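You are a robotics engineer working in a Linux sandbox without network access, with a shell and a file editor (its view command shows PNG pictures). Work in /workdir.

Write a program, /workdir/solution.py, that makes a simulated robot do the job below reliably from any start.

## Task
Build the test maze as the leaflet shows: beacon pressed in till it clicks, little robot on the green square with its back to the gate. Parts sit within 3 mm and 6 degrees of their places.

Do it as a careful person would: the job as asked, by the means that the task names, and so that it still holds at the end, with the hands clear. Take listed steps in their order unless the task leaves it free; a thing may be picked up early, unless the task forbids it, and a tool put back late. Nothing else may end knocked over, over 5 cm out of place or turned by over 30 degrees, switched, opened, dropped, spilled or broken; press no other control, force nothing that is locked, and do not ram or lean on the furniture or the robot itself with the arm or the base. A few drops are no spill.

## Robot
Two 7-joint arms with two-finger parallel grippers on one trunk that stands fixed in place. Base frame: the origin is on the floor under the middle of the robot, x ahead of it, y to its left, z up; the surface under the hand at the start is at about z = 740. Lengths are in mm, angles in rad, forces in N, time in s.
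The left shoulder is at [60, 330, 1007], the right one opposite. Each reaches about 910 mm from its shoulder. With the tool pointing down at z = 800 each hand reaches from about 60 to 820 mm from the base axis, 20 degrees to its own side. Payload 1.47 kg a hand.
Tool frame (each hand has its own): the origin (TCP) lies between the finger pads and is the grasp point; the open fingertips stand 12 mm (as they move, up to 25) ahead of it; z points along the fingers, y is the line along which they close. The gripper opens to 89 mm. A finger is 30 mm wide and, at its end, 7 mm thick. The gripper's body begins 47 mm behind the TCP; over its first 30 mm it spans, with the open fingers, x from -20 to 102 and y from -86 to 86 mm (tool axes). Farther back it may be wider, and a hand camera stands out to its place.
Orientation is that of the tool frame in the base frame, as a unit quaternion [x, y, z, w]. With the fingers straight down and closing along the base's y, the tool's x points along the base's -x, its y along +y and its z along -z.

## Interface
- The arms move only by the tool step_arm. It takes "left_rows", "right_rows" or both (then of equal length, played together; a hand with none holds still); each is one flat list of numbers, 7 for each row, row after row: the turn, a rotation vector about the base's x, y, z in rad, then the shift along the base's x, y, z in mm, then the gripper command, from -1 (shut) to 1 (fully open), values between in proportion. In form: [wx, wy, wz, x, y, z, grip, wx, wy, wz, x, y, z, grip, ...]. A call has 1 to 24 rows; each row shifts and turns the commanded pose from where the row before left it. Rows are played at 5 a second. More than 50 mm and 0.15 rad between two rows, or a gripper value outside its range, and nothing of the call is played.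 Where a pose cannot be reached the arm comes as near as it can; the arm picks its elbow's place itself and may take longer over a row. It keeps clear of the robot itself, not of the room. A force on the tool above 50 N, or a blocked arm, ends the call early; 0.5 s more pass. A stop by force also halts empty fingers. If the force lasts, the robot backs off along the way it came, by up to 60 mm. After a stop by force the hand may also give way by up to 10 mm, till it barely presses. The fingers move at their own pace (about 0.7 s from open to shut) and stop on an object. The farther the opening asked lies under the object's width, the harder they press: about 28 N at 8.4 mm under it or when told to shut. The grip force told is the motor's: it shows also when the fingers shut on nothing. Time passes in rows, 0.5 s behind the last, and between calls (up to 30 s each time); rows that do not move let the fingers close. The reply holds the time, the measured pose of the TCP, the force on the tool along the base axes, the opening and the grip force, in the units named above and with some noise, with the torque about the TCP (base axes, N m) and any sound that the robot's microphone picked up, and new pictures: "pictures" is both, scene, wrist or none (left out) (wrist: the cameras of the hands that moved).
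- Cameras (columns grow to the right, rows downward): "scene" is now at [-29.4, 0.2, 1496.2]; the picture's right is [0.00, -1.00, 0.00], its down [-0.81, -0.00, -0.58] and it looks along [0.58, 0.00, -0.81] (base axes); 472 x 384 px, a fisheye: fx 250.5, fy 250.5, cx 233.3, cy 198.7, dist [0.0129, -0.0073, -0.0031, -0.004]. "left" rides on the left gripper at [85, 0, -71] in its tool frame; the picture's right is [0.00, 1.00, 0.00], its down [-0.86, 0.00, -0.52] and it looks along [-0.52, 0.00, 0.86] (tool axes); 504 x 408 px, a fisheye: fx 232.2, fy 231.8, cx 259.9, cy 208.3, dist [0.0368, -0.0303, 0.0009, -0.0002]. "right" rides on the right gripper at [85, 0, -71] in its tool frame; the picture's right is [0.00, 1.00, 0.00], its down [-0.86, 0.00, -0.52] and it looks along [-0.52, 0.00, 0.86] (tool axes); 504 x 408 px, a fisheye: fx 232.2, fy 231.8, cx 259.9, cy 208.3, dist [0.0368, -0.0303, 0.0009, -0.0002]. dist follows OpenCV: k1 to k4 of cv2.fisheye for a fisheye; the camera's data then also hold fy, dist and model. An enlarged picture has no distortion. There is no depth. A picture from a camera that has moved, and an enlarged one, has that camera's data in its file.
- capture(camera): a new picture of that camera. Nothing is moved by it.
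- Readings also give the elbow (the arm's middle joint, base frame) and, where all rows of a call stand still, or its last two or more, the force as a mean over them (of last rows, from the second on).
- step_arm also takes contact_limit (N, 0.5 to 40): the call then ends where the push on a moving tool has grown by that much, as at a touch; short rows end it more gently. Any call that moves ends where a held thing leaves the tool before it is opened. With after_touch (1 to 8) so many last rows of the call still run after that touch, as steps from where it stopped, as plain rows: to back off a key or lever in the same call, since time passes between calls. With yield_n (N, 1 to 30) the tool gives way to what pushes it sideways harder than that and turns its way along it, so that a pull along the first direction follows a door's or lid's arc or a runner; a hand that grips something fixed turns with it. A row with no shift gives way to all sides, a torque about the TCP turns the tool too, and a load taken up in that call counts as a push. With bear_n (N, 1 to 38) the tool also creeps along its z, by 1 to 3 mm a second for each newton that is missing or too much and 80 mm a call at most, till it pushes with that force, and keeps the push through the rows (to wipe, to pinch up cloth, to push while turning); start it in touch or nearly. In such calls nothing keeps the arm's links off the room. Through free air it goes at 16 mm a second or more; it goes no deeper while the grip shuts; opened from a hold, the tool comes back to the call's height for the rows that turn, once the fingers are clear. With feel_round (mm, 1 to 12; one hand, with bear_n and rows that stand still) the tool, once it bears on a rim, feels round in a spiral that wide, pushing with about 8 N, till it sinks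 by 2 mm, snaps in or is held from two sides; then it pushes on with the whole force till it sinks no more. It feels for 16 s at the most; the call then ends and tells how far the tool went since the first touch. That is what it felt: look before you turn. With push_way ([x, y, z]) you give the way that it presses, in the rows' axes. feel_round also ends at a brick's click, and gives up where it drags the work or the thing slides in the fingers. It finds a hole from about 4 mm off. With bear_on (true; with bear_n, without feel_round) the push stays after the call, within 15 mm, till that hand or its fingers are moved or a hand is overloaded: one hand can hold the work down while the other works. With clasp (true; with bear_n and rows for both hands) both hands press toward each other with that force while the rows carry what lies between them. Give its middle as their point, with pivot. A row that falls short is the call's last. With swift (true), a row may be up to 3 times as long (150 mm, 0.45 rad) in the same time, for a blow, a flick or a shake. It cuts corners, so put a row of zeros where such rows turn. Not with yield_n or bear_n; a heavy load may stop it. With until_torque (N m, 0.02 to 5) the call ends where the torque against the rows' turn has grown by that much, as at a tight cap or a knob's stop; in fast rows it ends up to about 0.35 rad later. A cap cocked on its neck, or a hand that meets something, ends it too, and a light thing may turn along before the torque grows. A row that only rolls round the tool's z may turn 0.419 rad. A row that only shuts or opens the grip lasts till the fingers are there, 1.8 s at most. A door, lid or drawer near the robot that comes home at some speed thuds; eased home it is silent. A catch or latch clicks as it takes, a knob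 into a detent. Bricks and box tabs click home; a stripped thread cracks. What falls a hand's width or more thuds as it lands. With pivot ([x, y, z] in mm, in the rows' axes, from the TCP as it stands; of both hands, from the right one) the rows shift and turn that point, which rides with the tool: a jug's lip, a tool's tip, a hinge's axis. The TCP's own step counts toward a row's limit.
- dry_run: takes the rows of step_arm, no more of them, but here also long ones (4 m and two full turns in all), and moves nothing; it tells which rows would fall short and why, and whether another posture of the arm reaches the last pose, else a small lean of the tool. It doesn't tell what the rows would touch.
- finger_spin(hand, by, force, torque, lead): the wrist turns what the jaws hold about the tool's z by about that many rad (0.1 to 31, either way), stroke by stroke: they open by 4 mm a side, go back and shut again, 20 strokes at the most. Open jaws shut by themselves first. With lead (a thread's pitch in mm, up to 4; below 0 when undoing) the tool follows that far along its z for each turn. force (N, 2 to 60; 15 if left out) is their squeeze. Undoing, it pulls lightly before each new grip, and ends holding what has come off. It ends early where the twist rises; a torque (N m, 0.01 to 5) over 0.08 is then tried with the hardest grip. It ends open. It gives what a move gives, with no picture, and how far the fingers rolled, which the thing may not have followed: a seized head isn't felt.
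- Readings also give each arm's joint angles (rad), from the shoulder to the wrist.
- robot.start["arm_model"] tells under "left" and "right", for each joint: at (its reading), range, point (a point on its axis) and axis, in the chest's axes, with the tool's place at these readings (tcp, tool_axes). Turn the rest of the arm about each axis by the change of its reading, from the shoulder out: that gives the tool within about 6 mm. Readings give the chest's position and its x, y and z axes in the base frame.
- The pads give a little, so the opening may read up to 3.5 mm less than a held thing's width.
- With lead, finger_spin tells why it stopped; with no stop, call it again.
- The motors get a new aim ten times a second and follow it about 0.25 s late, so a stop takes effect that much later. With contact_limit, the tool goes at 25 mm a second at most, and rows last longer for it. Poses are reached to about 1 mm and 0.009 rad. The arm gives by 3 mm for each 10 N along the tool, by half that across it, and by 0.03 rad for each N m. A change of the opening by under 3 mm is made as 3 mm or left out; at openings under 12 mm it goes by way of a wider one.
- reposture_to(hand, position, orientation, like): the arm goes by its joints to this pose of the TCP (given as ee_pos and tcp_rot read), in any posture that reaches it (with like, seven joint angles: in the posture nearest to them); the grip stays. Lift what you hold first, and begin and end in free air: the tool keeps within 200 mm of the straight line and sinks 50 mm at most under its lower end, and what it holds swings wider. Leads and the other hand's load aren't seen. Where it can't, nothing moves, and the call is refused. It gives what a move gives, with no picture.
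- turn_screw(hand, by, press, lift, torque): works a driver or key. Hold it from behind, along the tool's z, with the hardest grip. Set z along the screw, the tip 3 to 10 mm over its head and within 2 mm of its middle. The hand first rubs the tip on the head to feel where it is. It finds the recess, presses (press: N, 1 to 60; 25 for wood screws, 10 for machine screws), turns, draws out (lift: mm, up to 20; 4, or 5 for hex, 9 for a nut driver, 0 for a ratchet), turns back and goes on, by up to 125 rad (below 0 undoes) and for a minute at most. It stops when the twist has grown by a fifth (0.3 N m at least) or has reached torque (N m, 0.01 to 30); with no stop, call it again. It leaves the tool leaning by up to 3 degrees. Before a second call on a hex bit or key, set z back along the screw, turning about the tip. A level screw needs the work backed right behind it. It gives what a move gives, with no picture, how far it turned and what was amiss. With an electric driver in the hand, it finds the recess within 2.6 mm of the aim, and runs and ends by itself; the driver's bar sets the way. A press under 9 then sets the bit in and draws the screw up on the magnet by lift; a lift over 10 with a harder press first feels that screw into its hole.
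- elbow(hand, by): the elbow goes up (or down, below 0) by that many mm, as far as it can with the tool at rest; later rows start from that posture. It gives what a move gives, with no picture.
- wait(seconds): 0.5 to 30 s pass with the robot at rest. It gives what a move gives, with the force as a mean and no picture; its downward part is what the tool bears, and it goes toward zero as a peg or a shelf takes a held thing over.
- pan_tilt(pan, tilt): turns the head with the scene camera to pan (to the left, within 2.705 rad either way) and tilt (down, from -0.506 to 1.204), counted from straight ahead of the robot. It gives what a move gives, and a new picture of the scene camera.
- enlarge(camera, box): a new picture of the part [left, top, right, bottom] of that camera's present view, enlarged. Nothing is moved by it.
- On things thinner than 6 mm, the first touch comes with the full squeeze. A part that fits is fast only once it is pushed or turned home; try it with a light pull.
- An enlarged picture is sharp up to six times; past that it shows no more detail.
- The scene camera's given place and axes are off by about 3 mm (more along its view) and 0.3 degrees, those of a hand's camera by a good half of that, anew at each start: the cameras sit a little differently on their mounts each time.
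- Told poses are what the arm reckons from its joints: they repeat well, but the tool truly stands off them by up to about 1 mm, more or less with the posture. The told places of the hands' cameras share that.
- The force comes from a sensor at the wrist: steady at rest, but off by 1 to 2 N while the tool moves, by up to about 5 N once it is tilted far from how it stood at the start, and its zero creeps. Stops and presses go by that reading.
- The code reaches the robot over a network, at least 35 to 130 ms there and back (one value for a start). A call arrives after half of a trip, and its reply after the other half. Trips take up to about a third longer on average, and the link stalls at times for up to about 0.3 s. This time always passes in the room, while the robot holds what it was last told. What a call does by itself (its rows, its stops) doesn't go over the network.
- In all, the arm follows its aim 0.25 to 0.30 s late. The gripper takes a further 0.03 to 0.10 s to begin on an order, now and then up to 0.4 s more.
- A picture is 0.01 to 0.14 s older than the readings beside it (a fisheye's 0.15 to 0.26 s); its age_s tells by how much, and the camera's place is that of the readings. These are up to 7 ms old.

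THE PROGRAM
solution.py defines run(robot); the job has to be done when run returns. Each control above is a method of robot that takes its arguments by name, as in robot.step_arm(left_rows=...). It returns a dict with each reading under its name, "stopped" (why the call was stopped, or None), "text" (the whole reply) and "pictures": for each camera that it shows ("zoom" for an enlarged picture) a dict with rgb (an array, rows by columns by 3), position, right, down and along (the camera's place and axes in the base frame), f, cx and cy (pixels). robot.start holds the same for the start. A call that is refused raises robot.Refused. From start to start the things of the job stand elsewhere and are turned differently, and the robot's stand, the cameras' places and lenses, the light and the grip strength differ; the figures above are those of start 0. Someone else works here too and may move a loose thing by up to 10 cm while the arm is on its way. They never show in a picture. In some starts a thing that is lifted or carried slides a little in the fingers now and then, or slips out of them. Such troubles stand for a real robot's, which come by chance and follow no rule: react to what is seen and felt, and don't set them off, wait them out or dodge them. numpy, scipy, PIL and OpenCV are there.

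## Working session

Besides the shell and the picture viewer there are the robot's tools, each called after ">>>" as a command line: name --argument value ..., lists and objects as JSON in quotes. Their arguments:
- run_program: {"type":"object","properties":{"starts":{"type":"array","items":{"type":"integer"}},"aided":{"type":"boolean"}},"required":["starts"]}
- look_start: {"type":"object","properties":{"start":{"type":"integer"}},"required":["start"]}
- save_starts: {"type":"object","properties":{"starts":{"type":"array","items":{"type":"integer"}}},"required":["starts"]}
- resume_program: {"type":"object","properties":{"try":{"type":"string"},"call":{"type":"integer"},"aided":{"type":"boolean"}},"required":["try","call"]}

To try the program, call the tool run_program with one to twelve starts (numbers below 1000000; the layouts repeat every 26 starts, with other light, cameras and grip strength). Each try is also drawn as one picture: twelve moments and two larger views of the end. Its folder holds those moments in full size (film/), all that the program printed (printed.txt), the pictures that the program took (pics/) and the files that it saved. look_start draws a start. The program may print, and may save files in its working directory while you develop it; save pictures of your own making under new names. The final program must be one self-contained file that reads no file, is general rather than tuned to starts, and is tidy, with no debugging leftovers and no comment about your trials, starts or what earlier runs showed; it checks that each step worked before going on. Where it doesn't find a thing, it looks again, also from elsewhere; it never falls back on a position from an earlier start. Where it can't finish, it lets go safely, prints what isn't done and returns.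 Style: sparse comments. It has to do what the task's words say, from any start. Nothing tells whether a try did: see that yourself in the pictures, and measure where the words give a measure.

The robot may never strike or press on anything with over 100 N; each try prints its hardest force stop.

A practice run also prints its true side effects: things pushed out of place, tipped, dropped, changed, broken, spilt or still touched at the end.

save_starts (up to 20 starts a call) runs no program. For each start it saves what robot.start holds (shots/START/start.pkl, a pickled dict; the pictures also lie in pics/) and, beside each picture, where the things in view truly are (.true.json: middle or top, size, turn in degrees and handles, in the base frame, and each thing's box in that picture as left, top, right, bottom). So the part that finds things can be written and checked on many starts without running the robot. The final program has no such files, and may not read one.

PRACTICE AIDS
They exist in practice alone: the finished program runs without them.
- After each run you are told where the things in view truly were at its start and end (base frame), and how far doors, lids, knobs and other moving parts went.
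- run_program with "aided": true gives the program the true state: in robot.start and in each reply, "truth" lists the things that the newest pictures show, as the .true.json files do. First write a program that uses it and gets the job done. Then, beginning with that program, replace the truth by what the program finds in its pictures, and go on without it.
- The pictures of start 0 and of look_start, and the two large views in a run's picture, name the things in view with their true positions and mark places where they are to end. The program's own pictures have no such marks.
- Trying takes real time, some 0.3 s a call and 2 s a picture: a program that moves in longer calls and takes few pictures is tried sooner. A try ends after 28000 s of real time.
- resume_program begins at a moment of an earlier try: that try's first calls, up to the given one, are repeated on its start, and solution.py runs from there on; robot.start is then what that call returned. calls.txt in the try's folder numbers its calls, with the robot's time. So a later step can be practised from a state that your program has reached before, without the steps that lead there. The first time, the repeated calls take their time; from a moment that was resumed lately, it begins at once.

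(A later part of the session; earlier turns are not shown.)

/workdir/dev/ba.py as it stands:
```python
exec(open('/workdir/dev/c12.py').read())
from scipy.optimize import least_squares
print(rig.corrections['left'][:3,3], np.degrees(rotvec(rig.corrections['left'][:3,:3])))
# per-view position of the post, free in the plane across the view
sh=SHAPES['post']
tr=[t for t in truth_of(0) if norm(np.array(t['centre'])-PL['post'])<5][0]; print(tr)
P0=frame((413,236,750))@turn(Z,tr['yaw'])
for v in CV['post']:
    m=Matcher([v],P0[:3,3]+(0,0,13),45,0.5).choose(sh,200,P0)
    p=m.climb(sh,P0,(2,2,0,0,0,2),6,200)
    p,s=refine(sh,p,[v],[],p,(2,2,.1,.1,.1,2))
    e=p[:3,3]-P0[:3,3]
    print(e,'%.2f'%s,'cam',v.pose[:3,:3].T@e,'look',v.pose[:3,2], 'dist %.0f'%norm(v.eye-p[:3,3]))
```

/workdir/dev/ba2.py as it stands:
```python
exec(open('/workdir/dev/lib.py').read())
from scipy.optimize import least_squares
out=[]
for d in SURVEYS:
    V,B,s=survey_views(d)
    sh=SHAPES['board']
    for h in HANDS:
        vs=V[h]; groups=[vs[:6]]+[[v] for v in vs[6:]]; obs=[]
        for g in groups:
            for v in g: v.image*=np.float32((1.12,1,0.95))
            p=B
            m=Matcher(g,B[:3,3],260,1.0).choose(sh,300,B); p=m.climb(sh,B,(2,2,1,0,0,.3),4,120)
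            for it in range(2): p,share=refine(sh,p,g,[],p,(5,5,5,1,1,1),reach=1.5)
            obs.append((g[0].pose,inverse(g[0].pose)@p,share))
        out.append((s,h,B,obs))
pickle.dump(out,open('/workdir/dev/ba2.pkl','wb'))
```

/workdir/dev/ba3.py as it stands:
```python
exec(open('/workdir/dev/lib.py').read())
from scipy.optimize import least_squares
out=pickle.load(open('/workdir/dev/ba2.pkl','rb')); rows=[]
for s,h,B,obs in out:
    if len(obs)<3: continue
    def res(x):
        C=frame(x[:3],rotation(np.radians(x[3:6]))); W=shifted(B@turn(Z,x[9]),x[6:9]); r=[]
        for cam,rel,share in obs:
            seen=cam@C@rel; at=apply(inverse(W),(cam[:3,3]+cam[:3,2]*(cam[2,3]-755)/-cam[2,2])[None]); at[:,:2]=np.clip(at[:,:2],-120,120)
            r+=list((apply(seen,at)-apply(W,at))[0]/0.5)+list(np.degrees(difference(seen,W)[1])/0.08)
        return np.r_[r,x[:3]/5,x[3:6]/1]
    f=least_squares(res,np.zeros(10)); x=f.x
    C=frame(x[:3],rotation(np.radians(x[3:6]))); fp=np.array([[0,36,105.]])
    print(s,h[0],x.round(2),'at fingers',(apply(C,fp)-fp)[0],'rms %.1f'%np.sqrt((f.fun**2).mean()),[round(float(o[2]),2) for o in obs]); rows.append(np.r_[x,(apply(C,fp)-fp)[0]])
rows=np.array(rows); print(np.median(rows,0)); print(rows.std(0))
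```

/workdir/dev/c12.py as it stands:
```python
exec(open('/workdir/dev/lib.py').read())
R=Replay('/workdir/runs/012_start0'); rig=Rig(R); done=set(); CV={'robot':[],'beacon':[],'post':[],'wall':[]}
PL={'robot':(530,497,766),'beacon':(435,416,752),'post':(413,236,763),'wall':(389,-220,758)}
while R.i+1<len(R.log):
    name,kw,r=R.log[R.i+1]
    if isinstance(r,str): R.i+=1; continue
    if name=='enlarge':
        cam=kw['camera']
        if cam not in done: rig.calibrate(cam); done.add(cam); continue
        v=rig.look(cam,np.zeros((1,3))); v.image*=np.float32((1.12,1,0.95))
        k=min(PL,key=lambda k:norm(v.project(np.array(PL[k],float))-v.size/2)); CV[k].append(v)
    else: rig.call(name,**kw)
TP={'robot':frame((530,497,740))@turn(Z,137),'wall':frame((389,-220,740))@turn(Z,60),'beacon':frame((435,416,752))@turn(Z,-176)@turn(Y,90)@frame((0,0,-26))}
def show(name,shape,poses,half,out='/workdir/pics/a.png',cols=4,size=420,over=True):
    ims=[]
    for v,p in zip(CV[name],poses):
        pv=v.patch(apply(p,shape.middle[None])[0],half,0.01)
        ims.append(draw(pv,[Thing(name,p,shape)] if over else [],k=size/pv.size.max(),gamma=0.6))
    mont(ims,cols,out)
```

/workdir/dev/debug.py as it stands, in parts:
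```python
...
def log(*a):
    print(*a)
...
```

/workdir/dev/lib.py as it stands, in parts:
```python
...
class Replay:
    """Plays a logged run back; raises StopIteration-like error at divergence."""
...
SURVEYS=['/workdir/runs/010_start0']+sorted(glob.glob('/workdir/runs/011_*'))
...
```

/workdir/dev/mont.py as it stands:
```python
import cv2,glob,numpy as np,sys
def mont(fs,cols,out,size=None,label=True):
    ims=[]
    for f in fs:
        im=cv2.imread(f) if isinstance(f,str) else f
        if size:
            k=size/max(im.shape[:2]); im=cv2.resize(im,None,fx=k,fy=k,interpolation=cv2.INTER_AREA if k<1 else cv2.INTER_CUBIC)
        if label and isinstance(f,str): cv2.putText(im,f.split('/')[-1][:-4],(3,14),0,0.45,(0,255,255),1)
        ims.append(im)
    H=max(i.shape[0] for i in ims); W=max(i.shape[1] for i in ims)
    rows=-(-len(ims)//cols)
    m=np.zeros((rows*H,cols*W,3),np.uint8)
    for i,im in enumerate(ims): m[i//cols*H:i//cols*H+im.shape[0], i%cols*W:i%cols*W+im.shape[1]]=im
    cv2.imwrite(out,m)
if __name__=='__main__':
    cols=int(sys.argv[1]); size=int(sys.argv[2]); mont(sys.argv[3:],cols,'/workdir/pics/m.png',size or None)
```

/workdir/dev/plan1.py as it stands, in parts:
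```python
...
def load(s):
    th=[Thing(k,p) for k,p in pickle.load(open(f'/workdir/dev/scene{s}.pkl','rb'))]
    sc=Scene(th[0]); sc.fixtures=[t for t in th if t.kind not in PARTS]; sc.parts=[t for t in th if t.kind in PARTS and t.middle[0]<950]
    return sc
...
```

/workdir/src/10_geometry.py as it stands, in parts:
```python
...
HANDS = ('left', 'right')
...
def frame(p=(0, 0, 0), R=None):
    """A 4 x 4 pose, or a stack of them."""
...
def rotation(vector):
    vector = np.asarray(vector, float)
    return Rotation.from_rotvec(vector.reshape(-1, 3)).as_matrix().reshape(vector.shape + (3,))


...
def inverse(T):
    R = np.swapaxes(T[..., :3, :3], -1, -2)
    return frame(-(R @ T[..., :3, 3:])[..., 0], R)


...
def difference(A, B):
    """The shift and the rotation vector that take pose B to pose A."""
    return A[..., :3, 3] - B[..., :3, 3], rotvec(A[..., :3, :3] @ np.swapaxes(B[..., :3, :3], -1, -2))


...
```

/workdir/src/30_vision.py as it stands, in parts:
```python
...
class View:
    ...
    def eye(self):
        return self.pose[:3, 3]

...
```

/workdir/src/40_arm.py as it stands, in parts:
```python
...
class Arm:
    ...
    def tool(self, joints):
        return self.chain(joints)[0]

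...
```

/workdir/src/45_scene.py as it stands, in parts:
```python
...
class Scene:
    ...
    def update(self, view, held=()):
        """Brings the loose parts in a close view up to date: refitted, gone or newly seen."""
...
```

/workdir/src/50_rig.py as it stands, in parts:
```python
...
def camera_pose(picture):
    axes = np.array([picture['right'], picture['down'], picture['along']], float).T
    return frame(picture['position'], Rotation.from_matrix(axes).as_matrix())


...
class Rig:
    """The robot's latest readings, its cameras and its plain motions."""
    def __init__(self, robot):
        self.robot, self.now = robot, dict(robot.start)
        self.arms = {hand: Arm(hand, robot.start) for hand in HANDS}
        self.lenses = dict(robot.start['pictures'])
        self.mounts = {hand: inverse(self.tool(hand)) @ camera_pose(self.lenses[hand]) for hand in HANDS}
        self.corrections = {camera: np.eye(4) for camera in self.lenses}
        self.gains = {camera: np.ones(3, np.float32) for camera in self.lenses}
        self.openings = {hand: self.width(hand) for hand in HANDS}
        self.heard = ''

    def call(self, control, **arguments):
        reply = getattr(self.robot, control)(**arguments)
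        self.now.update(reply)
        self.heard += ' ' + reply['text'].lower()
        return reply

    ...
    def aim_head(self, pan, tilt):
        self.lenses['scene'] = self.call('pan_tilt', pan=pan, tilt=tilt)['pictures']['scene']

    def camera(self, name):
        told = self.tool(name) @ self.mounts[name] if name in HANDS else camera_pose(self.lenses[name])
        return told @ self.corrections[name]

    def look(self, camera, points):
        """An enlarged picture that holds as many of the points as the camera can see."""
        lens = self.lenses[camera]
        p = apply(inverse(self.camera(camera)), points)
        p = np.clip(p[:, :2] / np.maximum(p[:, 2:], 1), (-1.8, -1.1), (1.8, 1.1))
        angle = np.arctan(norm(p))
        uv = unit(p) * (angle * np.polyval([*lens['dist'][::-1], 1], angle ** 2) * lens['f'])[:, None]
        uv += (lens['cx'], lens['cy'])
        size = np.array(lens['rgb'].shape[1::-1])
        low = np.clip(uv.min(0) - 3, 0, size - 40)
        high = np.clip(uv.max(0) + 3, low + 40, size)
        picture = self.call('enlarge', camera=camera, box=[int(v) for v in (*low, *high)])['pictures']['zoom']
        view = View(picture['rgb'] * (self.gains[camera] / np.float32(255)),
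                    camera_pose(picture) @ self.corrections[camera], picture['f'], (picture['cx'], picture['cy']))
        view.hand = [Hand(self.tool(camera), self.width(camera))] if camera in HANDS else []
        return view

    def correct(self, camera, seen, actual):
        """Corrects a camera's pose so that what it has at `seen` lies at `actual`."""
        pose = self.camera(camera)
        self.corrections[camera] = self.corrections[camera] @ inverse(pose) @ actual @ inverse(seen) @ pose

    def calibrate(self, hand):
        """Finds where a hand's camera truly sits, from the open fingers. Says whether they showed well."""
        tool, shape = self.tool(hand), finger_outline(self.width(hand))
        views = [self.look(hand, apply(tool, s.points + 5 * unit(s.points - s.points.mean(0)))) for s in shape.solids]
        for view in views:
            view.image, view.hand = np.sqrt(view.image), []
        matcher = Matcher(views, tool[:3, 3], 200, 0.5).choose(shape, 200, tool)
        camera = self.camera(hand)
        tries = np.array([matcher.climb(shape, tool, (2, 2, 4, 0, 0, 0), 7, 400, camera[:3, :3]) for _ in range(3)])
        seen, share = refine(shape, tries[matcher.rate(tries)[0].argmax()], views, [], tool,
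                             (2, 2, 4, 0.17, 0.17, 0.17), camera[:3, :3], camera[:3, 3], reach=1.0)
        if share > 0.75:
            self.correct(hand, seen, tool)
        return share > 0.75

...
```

View /workdir/pics/a.png

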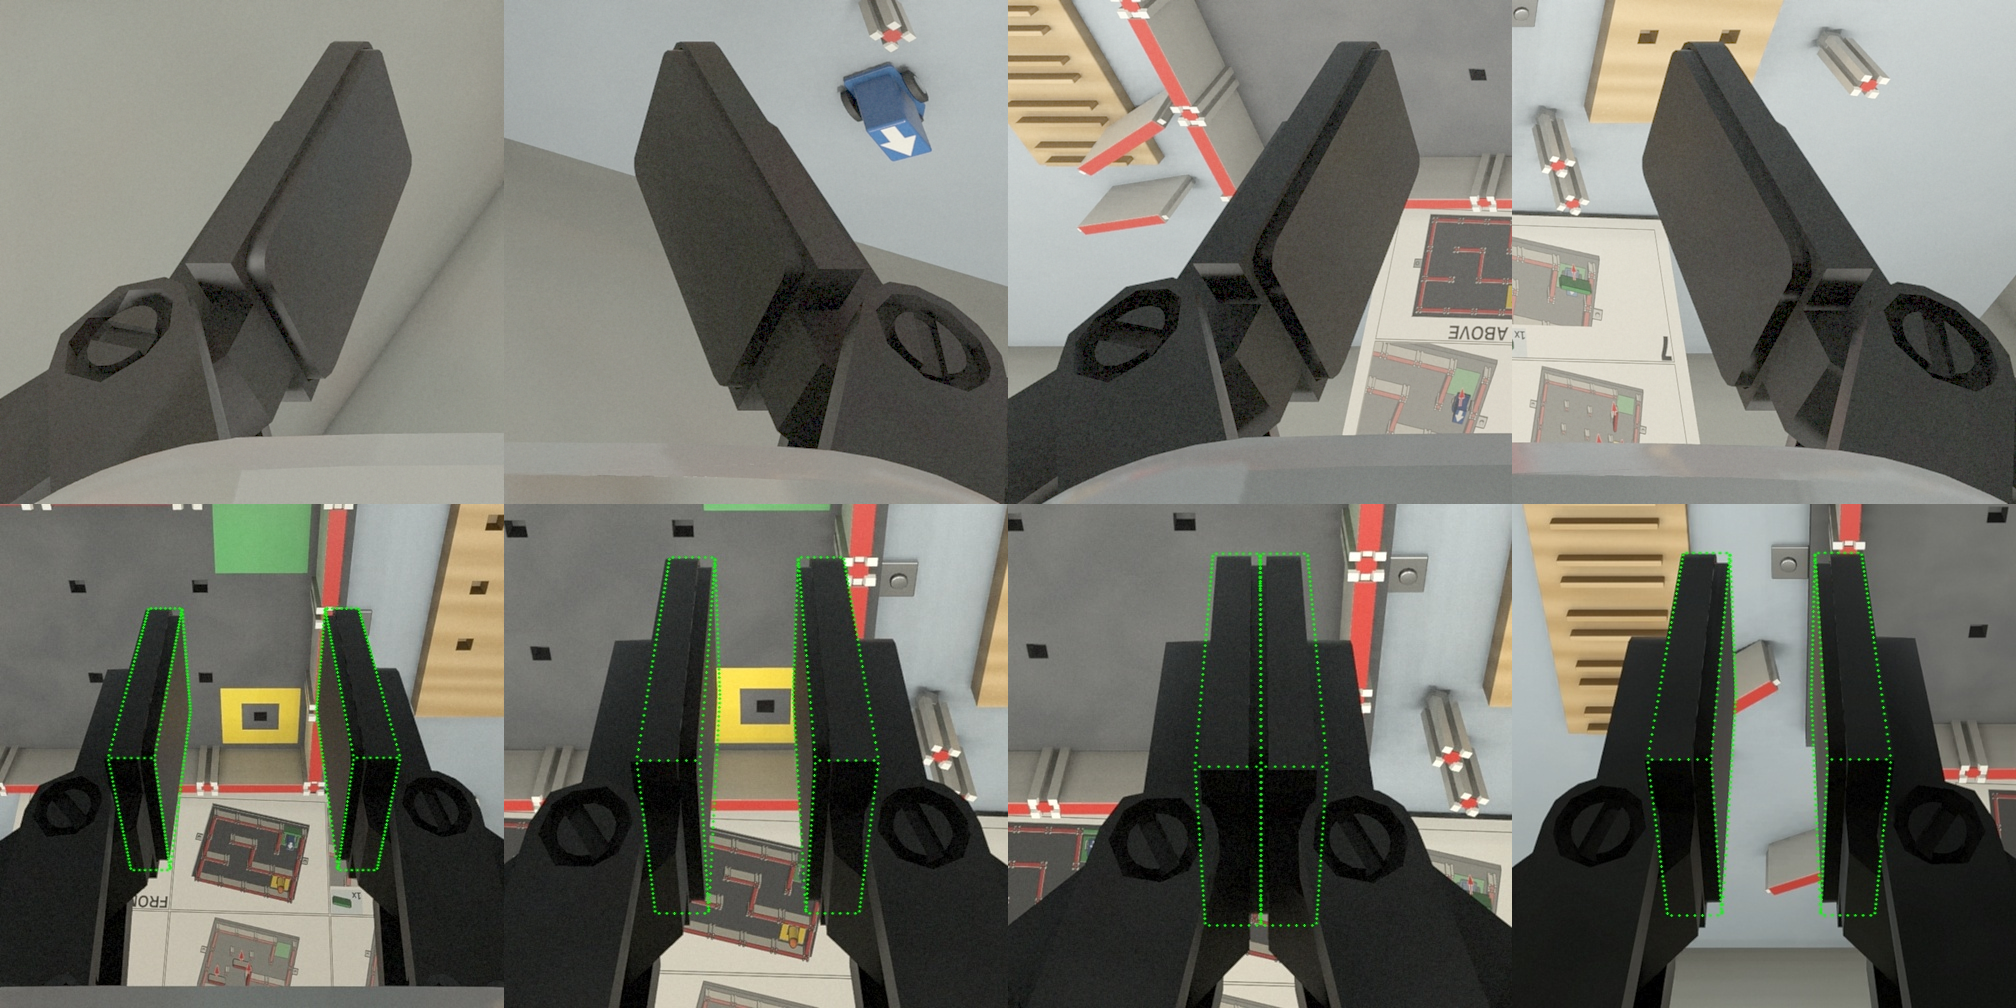

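```bash
cd /workdir && cat > /tmp/a.py <<'EOF'
exec(open('/workdir/dev/lib.py').read())
from scipy.optimize import least_squares
rows=[]
for d in ['/workdir/runs/012_start0']+SURVEYS[1:]:
  R=Replay(d); rig=Rig(R); data={h:[(rig.tool(h),camera_pose(R.start['pictures'][h]))] for h in HANDS}
  for name,kw,r in R.log[1:]:
    if isinstance(r,str): continue
    rig.now.update(r)
    if name=='enlarge' and kw['camera'] in HANDS: data[kw['camera']].append((rig.tool(kw['camera']),camera_pose(r['pictures']['zoom'])))
  for h in HANDS:
    T=np.array([a for a,b in data[h]]); C=np.array([b for a,b in data[h]])
    def model(x):
        M=frame(x[:3],np.array([Y,(-.856,0,-.517),(-.517,0,.856)]).T/1.0)@frame(R=rotation(np.radians(x[3:6]))); P=T@M
        return frame(P[:,:3,3]+x[6:9],rotation(np.radians(x[9:12]))@P[:,:3,:3])
    def res(x):
        a,b=difference(model(x),C); return np.r_[a.ravel()/.15,np.degrees(b).ravel()/.05,(x[:3]-(85,0,-71))/5,x[3:6]/.5,x[6:9]/3,x[9:]/.5]
    f=least_squares(res,np.r_[85,0,-71,np.zeros(9)]); print(d[-8:],h[0],f.x.round(2),'%.1f'%np.sqrt((f.fun**2).mean()))
EOF
python3 /tmp/a.py | head -14; python3 -c "
import pickle;s=pickle.load(open('/workdir/shots/0/start.pkl','rb'));print({k:v for k,v in s['pictures']['left'].items() if k!='rgb'}, s['left_tcp_rot'])"
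```

```text
2_start0 l [ 85.07   0.03 -70.79  -0.02   0.01  -0.03   0.01   1.79  -0.18   0.04  -0.06  -0.06] 0.9
2_start0 r [ 85.03  -0.05 -70.91  -0.     0.07  -0.08   1.09   0.46  -1.47  -0.01  -0.05  -0.13] 0.8
_start27 l [ 85.14   0.06 -70.46  -0.03  -0.02   0.01   1.48   0.17   0.02   0.     0.03  -0.06] 0.4
_start27 r [ 84.86   0.17 -71.56   0.    -0.06   0.07   0.32  -0.7   -1.65   0.01  -0.01  -0.04] 0.8
_start28 l [ 85.04   0.03 -70.23  -0.01  -0.03   0.     1.14  -0.99   0.24  -0.02   0.01  -0.04] 0.5
_start28 r [ 84.99   0.09 -70.95   0.02  -0.07   0.13  -0.13  -1.    -1.3   -0.03   0.06   0.11] 0.4
_start29 l [ 85.02   0.03 -71.14   0.     0.02   0.02  -1.57  -1.26  -0.48   0.05  -0.02  -0.07] 0.5
_start29 r [ 85.11   0.06 -70.39   0.01  -0.05   0.11  -1.1    0.47  -1.12   0.    -0.07   0.03] 0.4
_start30 l [ 85.07   0.05 -70.76   0.01   0.12  -0.24   0.64  -1.05  -0.06  -0.07   0.03  -0.19] 0.6
_start30 r [ 84.97   0.07 -71.92  -0.01  -0.05   0.1   -0.59  -0.64  -2.03  -0.07   0.05   0.17] 0.6
_start31 l [ 85.09  -0.03 -71.39   0.02   0.07  -0.13  -1.82   0.7   -0.88   0.09   0.06  -0.19] 0.4
_start31 r [ 84.94  -0.1  -71.78  -0.01   0.11  -0.15  -0.02   1.19  -2.41   0.06   0.07  -0.23] 0.5
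_start32 l [ 85.15   0.08 -70.85  -0.03  -0.03   0.11  -0.7    1.34  -0.24  -0.02   0.08   0.11] 0.4
_start32 r [ 85.    -0.09 -69.45  -0.05  -0.     0.01   0.39   1.01   0.19  -0.02   0.04   0.03] 0.4
{'position': array([ 361.9,  122.7, 1068.3]), 'right': array([7.e-04, 1.e+00, 7.e-04]), 'down': array([ 0.8557, -0.0009,  0.5176]), 'along': array([ 5.176e-01,  3.000e-04, -8.557e-01]), 'f': 232.2, 'cx': 259.9, 'cy': 208.3, 'fy': 231.8, 'dist': array([ 0.0368, -0.0303,  0.0009, -0.0002]), 'model': 'fisheye', 'age_s': 0.21} [0.0, 1.0, 0.0, 0.0]
```

```bash
cd /workdir && python3 - <<'EOF'
p='src/50_rig.py'; s=open(p).read()
s=s.replace("        self.corrections = {camera: np.eye(4) for camera in self.lenses}\n","")
s=s.replace('''        told = self.tool(name) @ self.mounts[name] if name in HANDS else camera_pose(self.lenses[name])
        return told @ self.corrections[name]
''','''        return self.tool(name) @ self.mounts[name] if name in HANDS else camera_pose(self.lenses[name])
''')
s=s.replace('''                    camera_pose(picture) @ self.corrections[camera], picture['f'], (picture['cx'], picture['cy']))''',
'''                    self.camera(camera), picture['f'], (picture['cx'], picture['cy']))''')
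a=s.index("    def correct("); b=s.index("    def calibrate")
s=s[:a]+s[b:]
s=s.replace("            self.correct(hand, seen, tool)\n","            self.mounts[hand] = inverse(seen) @ camera\n")
open(p,'w').write(s)
EOF
sed -i 's/^print(rig.corrections.*$//' dev/ba.py; python3 dev/ba.py; cat > /tmp/a.py <<'EOF'
exec(open('/workdir/dev/lib.py').read())
for d in ('012_start0','013_start0','014_start0','010_start0'):
  R=Replay('/workdir/runs/'+d); rig=Rig(R); done=set()
  while R.i+1<len(R.log) and len(done)<2:
    name,kw,r=R.log[R.i+1]
    if isinstance(r,str): R.i+=1; continue
    if name=='enlarge' and kw['camera'] in HANDS and kw['camera'] not in done:
        h=kw['camera']; done.add(h); print(d,h,rig.calibrate(h),rig.mounts[h][:3,3],rig.mounts[h][:3,2]*57.3)
    elif name=='pan_tilt': rig.aim_head(0,0)
    else:
        r=rig.call(name,**kw)
        if name=='enlarge' and kw['camera']=='scene' and R.i<5: print(np.degrees(difference(camera_pose(r['pictures']['zoom']),rig.camera('scene'))[1]),difference(camera_pose(r['pictures']['zoom']),rig.camera('scene'))[0])
EOF
python3 /tmp/a.py; python3 dev/ba2.py; python3 dev/ba3.py | tail -8
```

```text
{'name': 'maze post', 'centre': [413.0, 236.0, 763.0], 'size': [16.0, 16.0, 46.0], 'yaw': 91.0, 'tilt': 0, 'foot_top_z': [740.0, 786.0], 'box': [337, 115, 360, 133]}
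[-0.73  0.53 -0.03] 0.98 cam [ 0.53 -0.57 -0.47] look [ 0.66 -0.   -0.75] dist 230
[-0.64  0.36  0.  ] 0.92 cam [ 0.72 -0.13 -0.05] look [ 0.24  0.28 -0.93] dist 231
[ 0.01 -0.05 -0.02] 0.94 cam [-0.   -0.05 -0.03] look [-0.14  0.77 -0.63] dist 228
[ 0.45  0.02 -0.01] 0.98 cam [-0.24 -0.33 -0.19] look [-0.45  0.26 -0.86] dist 231
[ 0.36  0.59 -0.02] 0.97 cam [-0.43 -0.36 -0.41] look [-0.73 -0.27 -0.63] dist 227
[0.21 0.78 0.  ] 1.00 cam [-0.08 -0.72 -0.36] look [-0.15 -0.42 -0.9 ] dist 231
[-0.31  0.62 -0.01] 0.92 cam [ 0.04 -0.45 -0.53] look [ 0.39 -0.67 -0.63] dist 228
[-0.16 -0.2  -0.  ] 0.93 cam [ 0.24 -0.09 -0.01] look [-0.05  0.09 -0.99] dist 231
012_start0 left True [ 83.42  -0.02 -68.77] [-29.71  -0.04  48.99]
012_start0 right True [ 87.52   1.36 -72.81] [-29.73   0.07  48.98]
[-0. -0.  0.] [0. 0. 0.]
013_start0 left True [ 83.45  -0.06 -68.77] [-29.71  -0.04  48.99]
013_start0 right True [ 87.54   1.4  -72.8 ] [-29.73   0.08  48.98]
014_start0 left True [ 83.4   -0.03 -68.74] [-29.72  -0.05  48.99]
014_start0 right True [ 87.49   1.37 -72.77] [-29.74   0.09  48.98]
[0. 0. 0.] [0. 0. 0.]
010_start0 left True [ 83.43  -0.05 -68.76] [-29.71  -0.04  49.  ]
010_start0 right True [ 87.52   1.39 -72.77] [-29.73   0.08  48.98]
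10 l [ 0.3   1.84 -1.32  0.15  0.05 -0.    1.03 -0.01  1.08  0.07] at fingers [ 0.39  1.57 -1.23] rms 0.4 [0.81, 0.79, 0.81]
10 r [-0.38 -0.14  1.67 -0.01  0.17 -0.1  -0.19  0.06 -2.18  0.15] at fingers [-0.   -0.12  1.66] rms 0.2 [0.79, 0.82, 0.84]
11 l [ 0.08  1.94 -1.5   0.07 -0.06  0.03  1.23  0.14  1.63  0.04] at fingers [-0.04  1.82 -1.46] rms 0.5 [0.81, 0.87, 0.87]
11 r [ 0.49  2.4  -3.3   0.02 -0.12 -0.01  1.43 -0.85  1.87 -0.1 ] at fingers [ 0.28  2.37 -3.29] rms 0.5 [0.78, 0.82, 0.84]
12 l [-0.74  1.18 -1.53  0.03  0.36 -0.18  1.53 -0.96  1.88  0.21] at fingers [ 0.03  1.13 -1.52] rms 0.7 [0.79, 0.84, 0.87]
12 r [-0.   -0.73  2.    0.03  0.1  -0.14  0.87 -0.64 -3.28  0.14] at fingers [ 0.27 -0.79  2.02] rms 0.5 [0.73, 0.8, 0.84]
[ 0.09  0.98 -0.82  0.02  0.02 -0.    0.91 -0.17  0.84  0.06  0.18  0.97 -0.88]
[0.39 0.73 1.17 0.09 0.17 0.1  0.51 0.55 1.41 0.14 0.14 0.7  1.16]
```

```bash
cd /workdir && ls && wc -l src/*.py dev/*.py && cat src/10_geometry.py src/20_shapes.py
```

```text
dev
pics
runs
shots
solution.py
src
start0
    99 src/10_geometry.py
   295 src/20_shapes.py
   342 src/30_vision.py
   150 src/40_arm.py
   263 src/45_scene.py
   110 src/50_rig.py
   284 src/60_plan.py
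   393 src/70_job.py
    13 dev/ba.py
    16 dev/ba2.py
    15 dev/ba3.py
    37 dev/base.py
    19 dev/c12.py
    22 dev/close.py
    18 dev/debug.py
    21 dev/detect.py
    74 dev/lib.py
    16 dev/mont.py
    41 dev/pfit.py
     6 dev/pfit2.py
    26 dev/plan1.py
    36 dev/t1.py
    49 dev/t2.py
    38 dev/t3.py
    12 dev/t4.py
    42 dev/tri.py
    30 dev/util.py
    29 dev/wrap.py
  2496 total
"""Builds the test maze from its leaflet: posts, beacon, walls, little robot, gate."""
import itertools

import cv2
import numpy as np
from scipy.spatial import ConvexHull
from scipy.spatial.transform import Rotation

X, Y, Z = np.eye(3)
HANDS = ('left', 'right')
RNG = np.random.default_rng(0)


# ---------------------------------------------------------------- frames

def frame(p=(0, 0, 0), R=None):
    """A 4 x 4 pose, or a stack of them."""
    p = np.asarray(p, float)
    R = np.eye(3) if R is None else np.asarray(R)
    T = np.zeros(np.broadcast_shapes(p.shape[:-1], R.shape[:-2]) + (4, 4))
    T[..., :3, :3], T[..., :3, 3], T[..., 3, 3] = R, p, 1
    return T


def rotation(vector):
    vector = np.asarray(vector, float)
    return Rotation.from_rotvec(vector.reshape(-1, 3)).as_matrix().reshape(vector.shape + (3,))


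def turn(axis, degrees):
    return frame(R=rotation(np.radians(degrees)[..., None] * axis))


def rotvec(R):
    return Rotation.from_matrix(R.reshape(-1, 3, 3)).as_rotvec().reshape(R.shape[:-1])


def inverse(T):
    R = np.swapaxes(T[..., :3, :3], -1, -2)
    return frame(-(R @ T[..., :3, 3:])[..., 0], R)


def apply(T, points):
    return points @ np.swapaxes(T[..., :3, :3], -1, -2) + T[..., None, :3, 3]


def shifted(T, vector):
    return frame(vector) @ T


def nudged(T, steps, about):
    """T shifted by steps[..., :3] and turned by steps[..., 3:] about a point."""
    R = rotation(steps[..., 3:])
    return frame(about + steps[..., :3] - R @ about, R) @ T


def difference(A, B):
    """The shift and the rotation vector that take pose B to pose A."""
    return A[..., :3, 3] - B[..., :3, 3], rotvec(A[..., :3, :3] @ np.swapaxes(B[..., :3, :3], -1, -2))


def norm(v):
    return np.linalg.norm(v, axis=-1)


def unit(v):
    return v / (norm(v)[..., None] + 1e-12)


def ramp(value, low, high):
    return np.clip((value - low) / (high - low), 0, 1)


def combinations(*values):
    return np.array(list(itertools.product(*values)), float)


def heading(T):
    return np.degrees(np.arctan2(T[1, 0], T[0, 0]))


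def lean(T):
    return np.degrees(np.arccos(np.clip(T[..., 2, 2], -1, 1)))


def levelled(T):
    return frame(T[:3, 3]) @ turn(Z, heading(T))


def pointing_down(position, yaw):
    return frame(position) @ turn(Z, yaw) @ turn(Y, 180)


def around(point, radius, height):
    """Points that bound an upright cylinder about a point."""
    angles = np.arange(8) * np.pi / 4
    return point + np.array([(radius * np.cos(a), radius * np.sin(a), z) for a in angles for z in span(height)])


# ---------------------------------------------------------------- shapes

GREY, RED, GREEN, YELLOW, ORANGE, BLUE, WOOD, DARK, PLAIN = range(9)
PITCH, SLAB, HEIGHT, PEG = 84.0, 15.0, 36.0, 10.0


class Solid:
    """A convex piece with one colour, and perhaps another on top."""

    def __init__(self, points, colour, top=None):
        self.points = np.array(points, float)
        planes = ConvexHull(self.points).equations
        self.planes = planes[np.unique(planes.round(4) + 0.0, axis=0, return_index=True)[1]]
        on = abs(self.planes[:, :3] @ self.points.T + self.planes[:, 3:]) < 1e-4
        self.faces, self.edges = [], []
        for plane, mask in zip(self.planes, on):
            normal, corners = plane[:3], self.points[mask]
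            spokes = corners - corners.mean(0)
            order = np.argsort(np.arctan2(np.cross(spokes[0], spokes) @ normal, spokes @ spokes[0]))
            self.faces.append((corners[order], normal, top if top is not None and normal[2] > 0.99 else colour))
        for i, j in itertools.combinations(range(len(on)), 2):
            ends = self.points[on[i] & on[j]]
            if len(ends) >= 2:
                along = ends @ np.cross(self.planes[i, :3], self.planes[j, :3])
                self.edges.append((ends[[along.argmin(), along.argmax()]], self.planes[i, :3], self.planes[j, :3]))


def ring(x, y, z):
    return [(a, b, z) for a in x for b in y]


def block(x, y, z, colour, top=None):
    return Solid(ring(x, y, z[0]) + ring(x, y, z[1]), colour, top)


def prism(outline, z, colour):
    return Solid([(x, y, h) for x, y in outline for h in z], colour)


def lathe(profile, colour, T=np.eye(4), sides=20):
    angles = np.arange(sides) * 2 * np.pi / sides
    points = [(r * np.cos(a), r * np.sin(a), z) for r, z in profile for a in angles]
    return Solid(apply(T, np.array(points)), colour)


def span(half, middle=0.0):
    return middle - half, middle + half


def boxes_of(*extents):
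    """Boxes, given by their x, y and z ranges, as poses and half sizes."""
    extents = np.sort(np.array(extents, float), -1)
    return frame(extents.mean(-1)), (extents[..., 1] - extents[..., 0]) / 2


class Shape:
    """Convex solids, sampled along their edges and over their faces, and boxes that bound them."""

    def __init__(self, solids, extents, spacing=2.0):
        self.solids = solids
        self.boxes, self.halves = boxes_of(*extents)
        self.corners = np.vstack([s.points for s in solids])
        self.middle = (self.corners.min(0) + self.corners.max(0)) / 2
        self.radius = norm(self.corners - self.middle).max()
        count = max(len(s.planes) for s in solids)
        self.planes = np.array([s.planes[np.arange(count) % len(s.planes)] for s in solids])
        edges, spots = [], []
        for solid in solids:
            for (a, b), left, right in solid.edges:
                n = max(1, round(norm(b - a) / spacing))
                for t in (np.arange(n) + 0.5) / n:
                    edges.append([*(a + t * (b - a)), *unit(b - a), *left, *right, norm(b - a) / n])
            for corners, normal, colour in solid.faces:
                if colour < DARK:
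                    spots += [[*p, *normal, area, colour] for p, area in face_spots(corners, normal, 2 * spacing)]
        edges, spots = np.array(edges), np.array(spots).reshape(-1, 8)
        self.edges = edges[~self.inside(edges[:, :3] + 0.03 * unit(edges[:, 6:9] + edges[:, 9:12]))]
        self.spots = spots[~self.inside(spots[:, :3] + 0.03 * spots[:, 3:6])]

    def inside(self, points):
        inside = np.zeros(len(points), bool)
        for solid in self.solids:
            inside |= (points @ solid.planes[:, :3].T + solid.planes[:, 3]).max(1) < -0.005
        return inside


def face_spots(corners, normal, spacing):
    sides = np.roll(corners, -1, 0) - corners
    u = unit(sides[norm(sides).argmax()])
    axes = np.array([u, np.cross(normal, u)])
    flat = (corners - corners[0]) @ axes.T
    low, size = flat.min(0), np.ptp(flat, axis=0)
    counts = np.maximum(1, np.round(size / spacing)).astype(int)
    grid = (np.indices(counts).reshape(2, -1).T + 0.5) / counts * size + low
    points = corners[0] + grid @ axes
    keep = (np.cross(sides, points[:, None] - corners) @ normal).min(1) > -1e-6
    return [(p, size.prod() / counts.prod()) for p in points[keep]]


def post_solids(x=0.0, y=0.0, peg=True):
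    solids = [block(span(4.5, x), span(4.5, y), (0, 35), GREY, RED)]
    for a, b in itertools.product((-1, 1), repeat=2):
        wide = (x + 2.4 * a, x + 8 * a), (y + 2.4 * b, y + 8 * b)
        narrow = (x + 3.5 * a, x + 8 * a), (y + 3.5 * b, y + 8 * b)
        solids.append(Solid(ring(*wide, 0) + ring(*wide, 34.8) + ring(*narrow, HEIGHT), GREY))
    if peg:
        solids.append(Solid(ring(span(5), span(5), 0) + ring(span(5), span(5), -8.5)
                            + ring(span(3.5), span(3.5), -PEG), GREY))
    return solids


def wall_shape(side, top):
    solids = [block(span(33.4), span(5), (0, HEIGHT), side, top)]
    for a in (-1, 1):
        solids.append(Solid(ring((33.4 * a, 37 * a), span(2), 35.4) + ring((33.4 * a, 37 * a), span(2), 3)
                            + ring((33.4 * a, 35.5 * a), span(1), 0), side))
    return Shape(solids, [(span(33.4), span(5), (0, HEIGHT)), (span(37), span(2), (0, HEIGHT))])


def beacon_shape():
    return Shape([lathe([(12, 0), (12, 46.8), (11.3, 47.5)], YELLOW),
                  lathe([(9.4, 47.5), (9.4, 55.3), (7.2, 60.2), (3.7, 62.2)], ORANGE),
                  lathe([(4.8, 0), (4.8, -7.3), (3, -9.8)], DARK, sides=12)],
                 [(span(12), span(12), (0, 47.5)), (span(9), span(9), (47.5, 62)), (span(5), span(5), (-PEG, 0))])


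def robot_shape():
    plate = [(x, y * s) for x, y in ((-25.5, 16), (13.7, 16), (25.5, 8)) for s in (-1, 1)]
    solids = [block((-21.5, 8.2), span(11.8), (5, 51.2), BLUE), prism(plate, (3.4, 5), BLUE),
              block((-19.7, -8.2), span(4), (51.2, 52), GREY),
              prism([(-8.2, -10.3), (-8.2, 10.3), (6.4, 0)], (51.2, 52), GREY)]
    for s in (-1, 1):
        solids.append(lathe([(11, -2.3), (11, 2.3)], DARK, frame((-8.5, 19.7 * s, 11)) @ turn(X, 90), 16))
        solids.append(block(span(3, 17.5), span(2.3, 6.6 * s), (5, 9), DARK))
    return Shape(solids, [((-21.7, 8.3), span(12), (0, 52)), (span(11, -8.5), span(22.5), (0, 22)),
                          (span(25.5), span(16), (0, 9))])


def node(row, column):
    """A grid point in the board's frame; rows count from the gate's side, columns from the left."""
    return np.array([(row - 1.5) * PITCH, (2 - column) * PITCH, 0])


def slot(a, b):
    return frame((node(*a) + node(*b)) / 2) @ turn(Z, 90 * (a[0] == b[0]))


NODES = list(itertools.product(range(4), range(5)))
HOLES = [n for n in NODES if 0 < n[0] < 3 and 0 < n[1] < 4]
LINKS = [(a, b) for a in NODES for b in ((a[0] + 1, a[1]), (a[0], a[1] + 1)) if b in NODES]
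INNER = [link for link in LINKS if link[0] in HOLES or link[1] in HOLES]
GATEWAY = ((0, 0), (0, 1))
START, SOCKET = node(0.5, 0.5), node(2.5, 0.5)


def board_shape():
    solids = [block(span(144), span(186), (-SLAB, 0), DARK)]
    extents = [(span(144), span(186), (-SLAB, 0))]
    for s in (-1, 1):
        extents += [(span(11), (186 * s, 206 * s), (-SLAB, 3 - SLAB)), (span(5), span(5, 196 * s), (-SLAB, 6 - SLAB))]
        solids.append(block(*extents[-2], PLAIN))
    for n in NODES:
        x, y, _ = node(*n)
        if n in HOLES:
            solids.append(block(span(5.3, x), span(5.3, y), (0, 0.02), DARK))
        else:
            solids += post_solids(x, y, peg=False)
            extents.append((span(8, x), span(8, y), (0, HEIGHT)))
    for a, b in LINKS:
        if (a, b) not in INNER + [GATEWAY]:
            x, y, _ = slot(a, b)[:3, 3]
            halves = (5, 33.4) if a[0] == b[0] else (33.4, 5)
            extents.append((span(halves[0], x), span(halves[1], y), (0, HEIGHT)))
            solids.append(block(*extents[-1], GREY, RED))
    for (x, y, _), half, z, colour in ((START, 31, 0.02, GREEN), (SOCKET, 31, 0.02, YELLOW),
                                       (SOCKET, 15, 0.06, DARK), (SOCKET, 5.3, 0.1, DARK)):
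        solids.append(block(span(half, x), span(half, y), (z - 0.02, z), colour))
    return Shape(solids, extents, spacing=4.0)


def leaflet_shape():
    """A sheet on a wedge; z runs up the sheet. Only its margin has a sure colour."""
    shape = Shape([Solid([(x, y, z) for x, z in ((0, 0), (0, 297), (4, -2), (133, 74)) for y in span(210)], GREY)],
                  [((0, 133), span(210), (-3, 297))], spacing=4.0)
    _, y, z, facing = shape.spots[:, :4].T
    shape.spots = shape.spots[(facing < -0.99) & ((abs(y) > 196) | (z < 10))]
    shape.edges = shape.edges[shape.edges[:, 0] < 0.1]
    return shape


def plain_shape(extent, colour, spacing, extents=None):
    return Shape([block(*extent, colour)], extents or [extent], spacing)


SHAPES = {
    'post': Shape(post_solids(), [(span(8), span(8), (0, HEIGHT)), (span(5), span(5), (-PEG, 0))]),
    'wall': wall_shape(GREY, RED),
    'gate': wall_shape(GREEN, GREEN),
    'beacon': beacon_shape(),
    'robot': robot_shape(),
    'board': board_shape(),
    'post holder': plain_shape((span(100), span(50), (0, 16)), WOOD, 6),
    'wall holder': plain_shape((span(139), span(44), (0, 8)), WOOD, 6,
                               [(span(139), span(44), (0, 8)), (span(133), span(30), (0, 14))]),
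    'leaflet': leaflet_shape(),
}
PARTS = {'post': 6, 'wall': 6, 'gate': 1, 'beacon': 1, 'robot': 1}
SYMMETRY = {'post': 4, 'wall': 2, 'gate': 2, 'beacon': 180, 'robot': 1}


def twins(kind, pose):
    """The poses in which a part looks the same."""
    return pose @ turn(Z, np.arange(SYMMETRY[kind]) * 360 / SYMMETRY[kind])


def nearest_twin(kind, pose, other):
    poses = twins(kind, pose)
    return poses[norm(difference(poses, other)[1]).argmin()]


def misfit(kind, pose, place):
    """How far a part is from a place, in mm and in degrees."""
    pose, middle = nearest_twin(kind, pose, place), SHAPES[kind].middle[None]
    return norm(apply(pose, middle) - apply(place, middle))[0], np.degrees(norm(difference(pose, place)[1]))


class Thing:
    def __init__(self, kind, pose, shape=None):
        self.kind, self.pose, self.shape = kind, pose, shape or SHAPES[kind]
        self.goal, self.misses = None, []
        self.score, self.quality = 0.0, 0.0

    @property
    def middle(self):
        return apply(self.pose, self.shape.middle[None])[0]

    def __str__(self):
        return f'{self.kind} at {self.middle.round().astype(int).tolist()}'


def boxes_in(things):
    if not things:
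        return np.zeros((0, 4, 4)), np.zeros((0, 3))
    return (np.concatenate([t.pose @ t.shape.boxes for t in things]),
            np.concatenate([t.shape.halves for t in things]))


def clearance(boxes, halves, others, cap=10.0, sweep=(0, 0, 0)):
    """The gap, up to cap, between each set of boxes and some things, all along a straight sweep."""
    least = np.full(len(boxes), cap)
    if not len(boxes):
        return least
    fixed, sizes = boxes_in(others)
    halves, sweep = np.broadcast_to(halves, boxes.shape[:-2] + (3,)), np.broadcast_to(sweep, (len(boxes), 3))
    extent, fixed_extent = ((abs(b[..., :3, :3]) @ h[..., None])[..., 0] for b, h in ((boxes, halves), (fixed, sizes)))
    low = boxes[..., :3, 3] - extent - cap + np.minimum(sweep, 0)[:, None]
    high = boxes[..., :3, 3] + extent + cap + np.maximum(sweep, 0)[:, None]
    fixed_low, fixed_high = fixed[:, :3, 3] - fixed_extent, fixed[:, :3, 3] + fixed_extent
    for j in np.flatnonzero(((low.min((0, 1)) < fixed_high) & (high.max((0, 1)) > fixed_low)).all(1)):
        n, k = np.nonzero(((low < fixed_high[j]) & (high > fixed_low[j])).all(2) & (least > -6)[:, None])
        A, way = inverse(fixed[j]) @ boxes[n, k], sweep[n] @ fixed[j, :3, :3]
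        gaps = separation(A, halves[n, k], sizes[j], way, np.eye(3))
        close = gaps < cap
        n, k, A, way = n[close], k[close], A[close], way[close]
        own = np.swapaxes(A[:, :3, :3], 1, 2)
        edges = np.concatenate([np.broadcast_to(np.eye(3), own.shape), unit(way)[:, None]], 1)
        axes = np.concatenate([own, np.cross(own[:, :, None], edges[:, None]).reshape(-1, 12, 3)], 1)
        np.minimum.at(least, n, np.maximum(gaps[close], separation(A, halves[n, k], sizes[j], way, axes)))
    return least


def separation(boxes, halves, size, sweep, axes):
    """The widest gap along any of the axes between swept boxes and a box about the origin."""
    usable, axes = norm(axes) > 0.05, unit(axes)
    reach = (abs(axes @ boxes[:, :3, :3]) @ halves[..., None])[..., 0] + abs(axes) @ size
    apart, way = (axes @ boxes[:, :3, 3:])[..., 0], (axes @ sweep[..., None])[..., 0]
    return np.where(usable, np.maximum(apart + np.minimum(way, 0), -apart - np.maximum(way, 0)) - reach, -1e9).max(1)


def part_clearance(kind, poses, others, **options):
    return clearance(poses[:, None] @ SHAPES[kind].boxes, SHAPES[kind].halves, others, **options)


def distance(points, things):
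    """How far each point is from the nearest of some things."""
    least = np.full(points.shape[:-1], 1e4)
    for box, half in zip(*boxes_in(things)):
        least = np.minimum(least, norm(np.maximum(abs((points - box[:3, 3]) @ box[:3, :3]) - half, 0)))
    return least


def bottoms(boxes, halves):
    return boxes[..., 2, 3] - (abs(boxes[..., 2, :3]) * halves).sum(-1)
```

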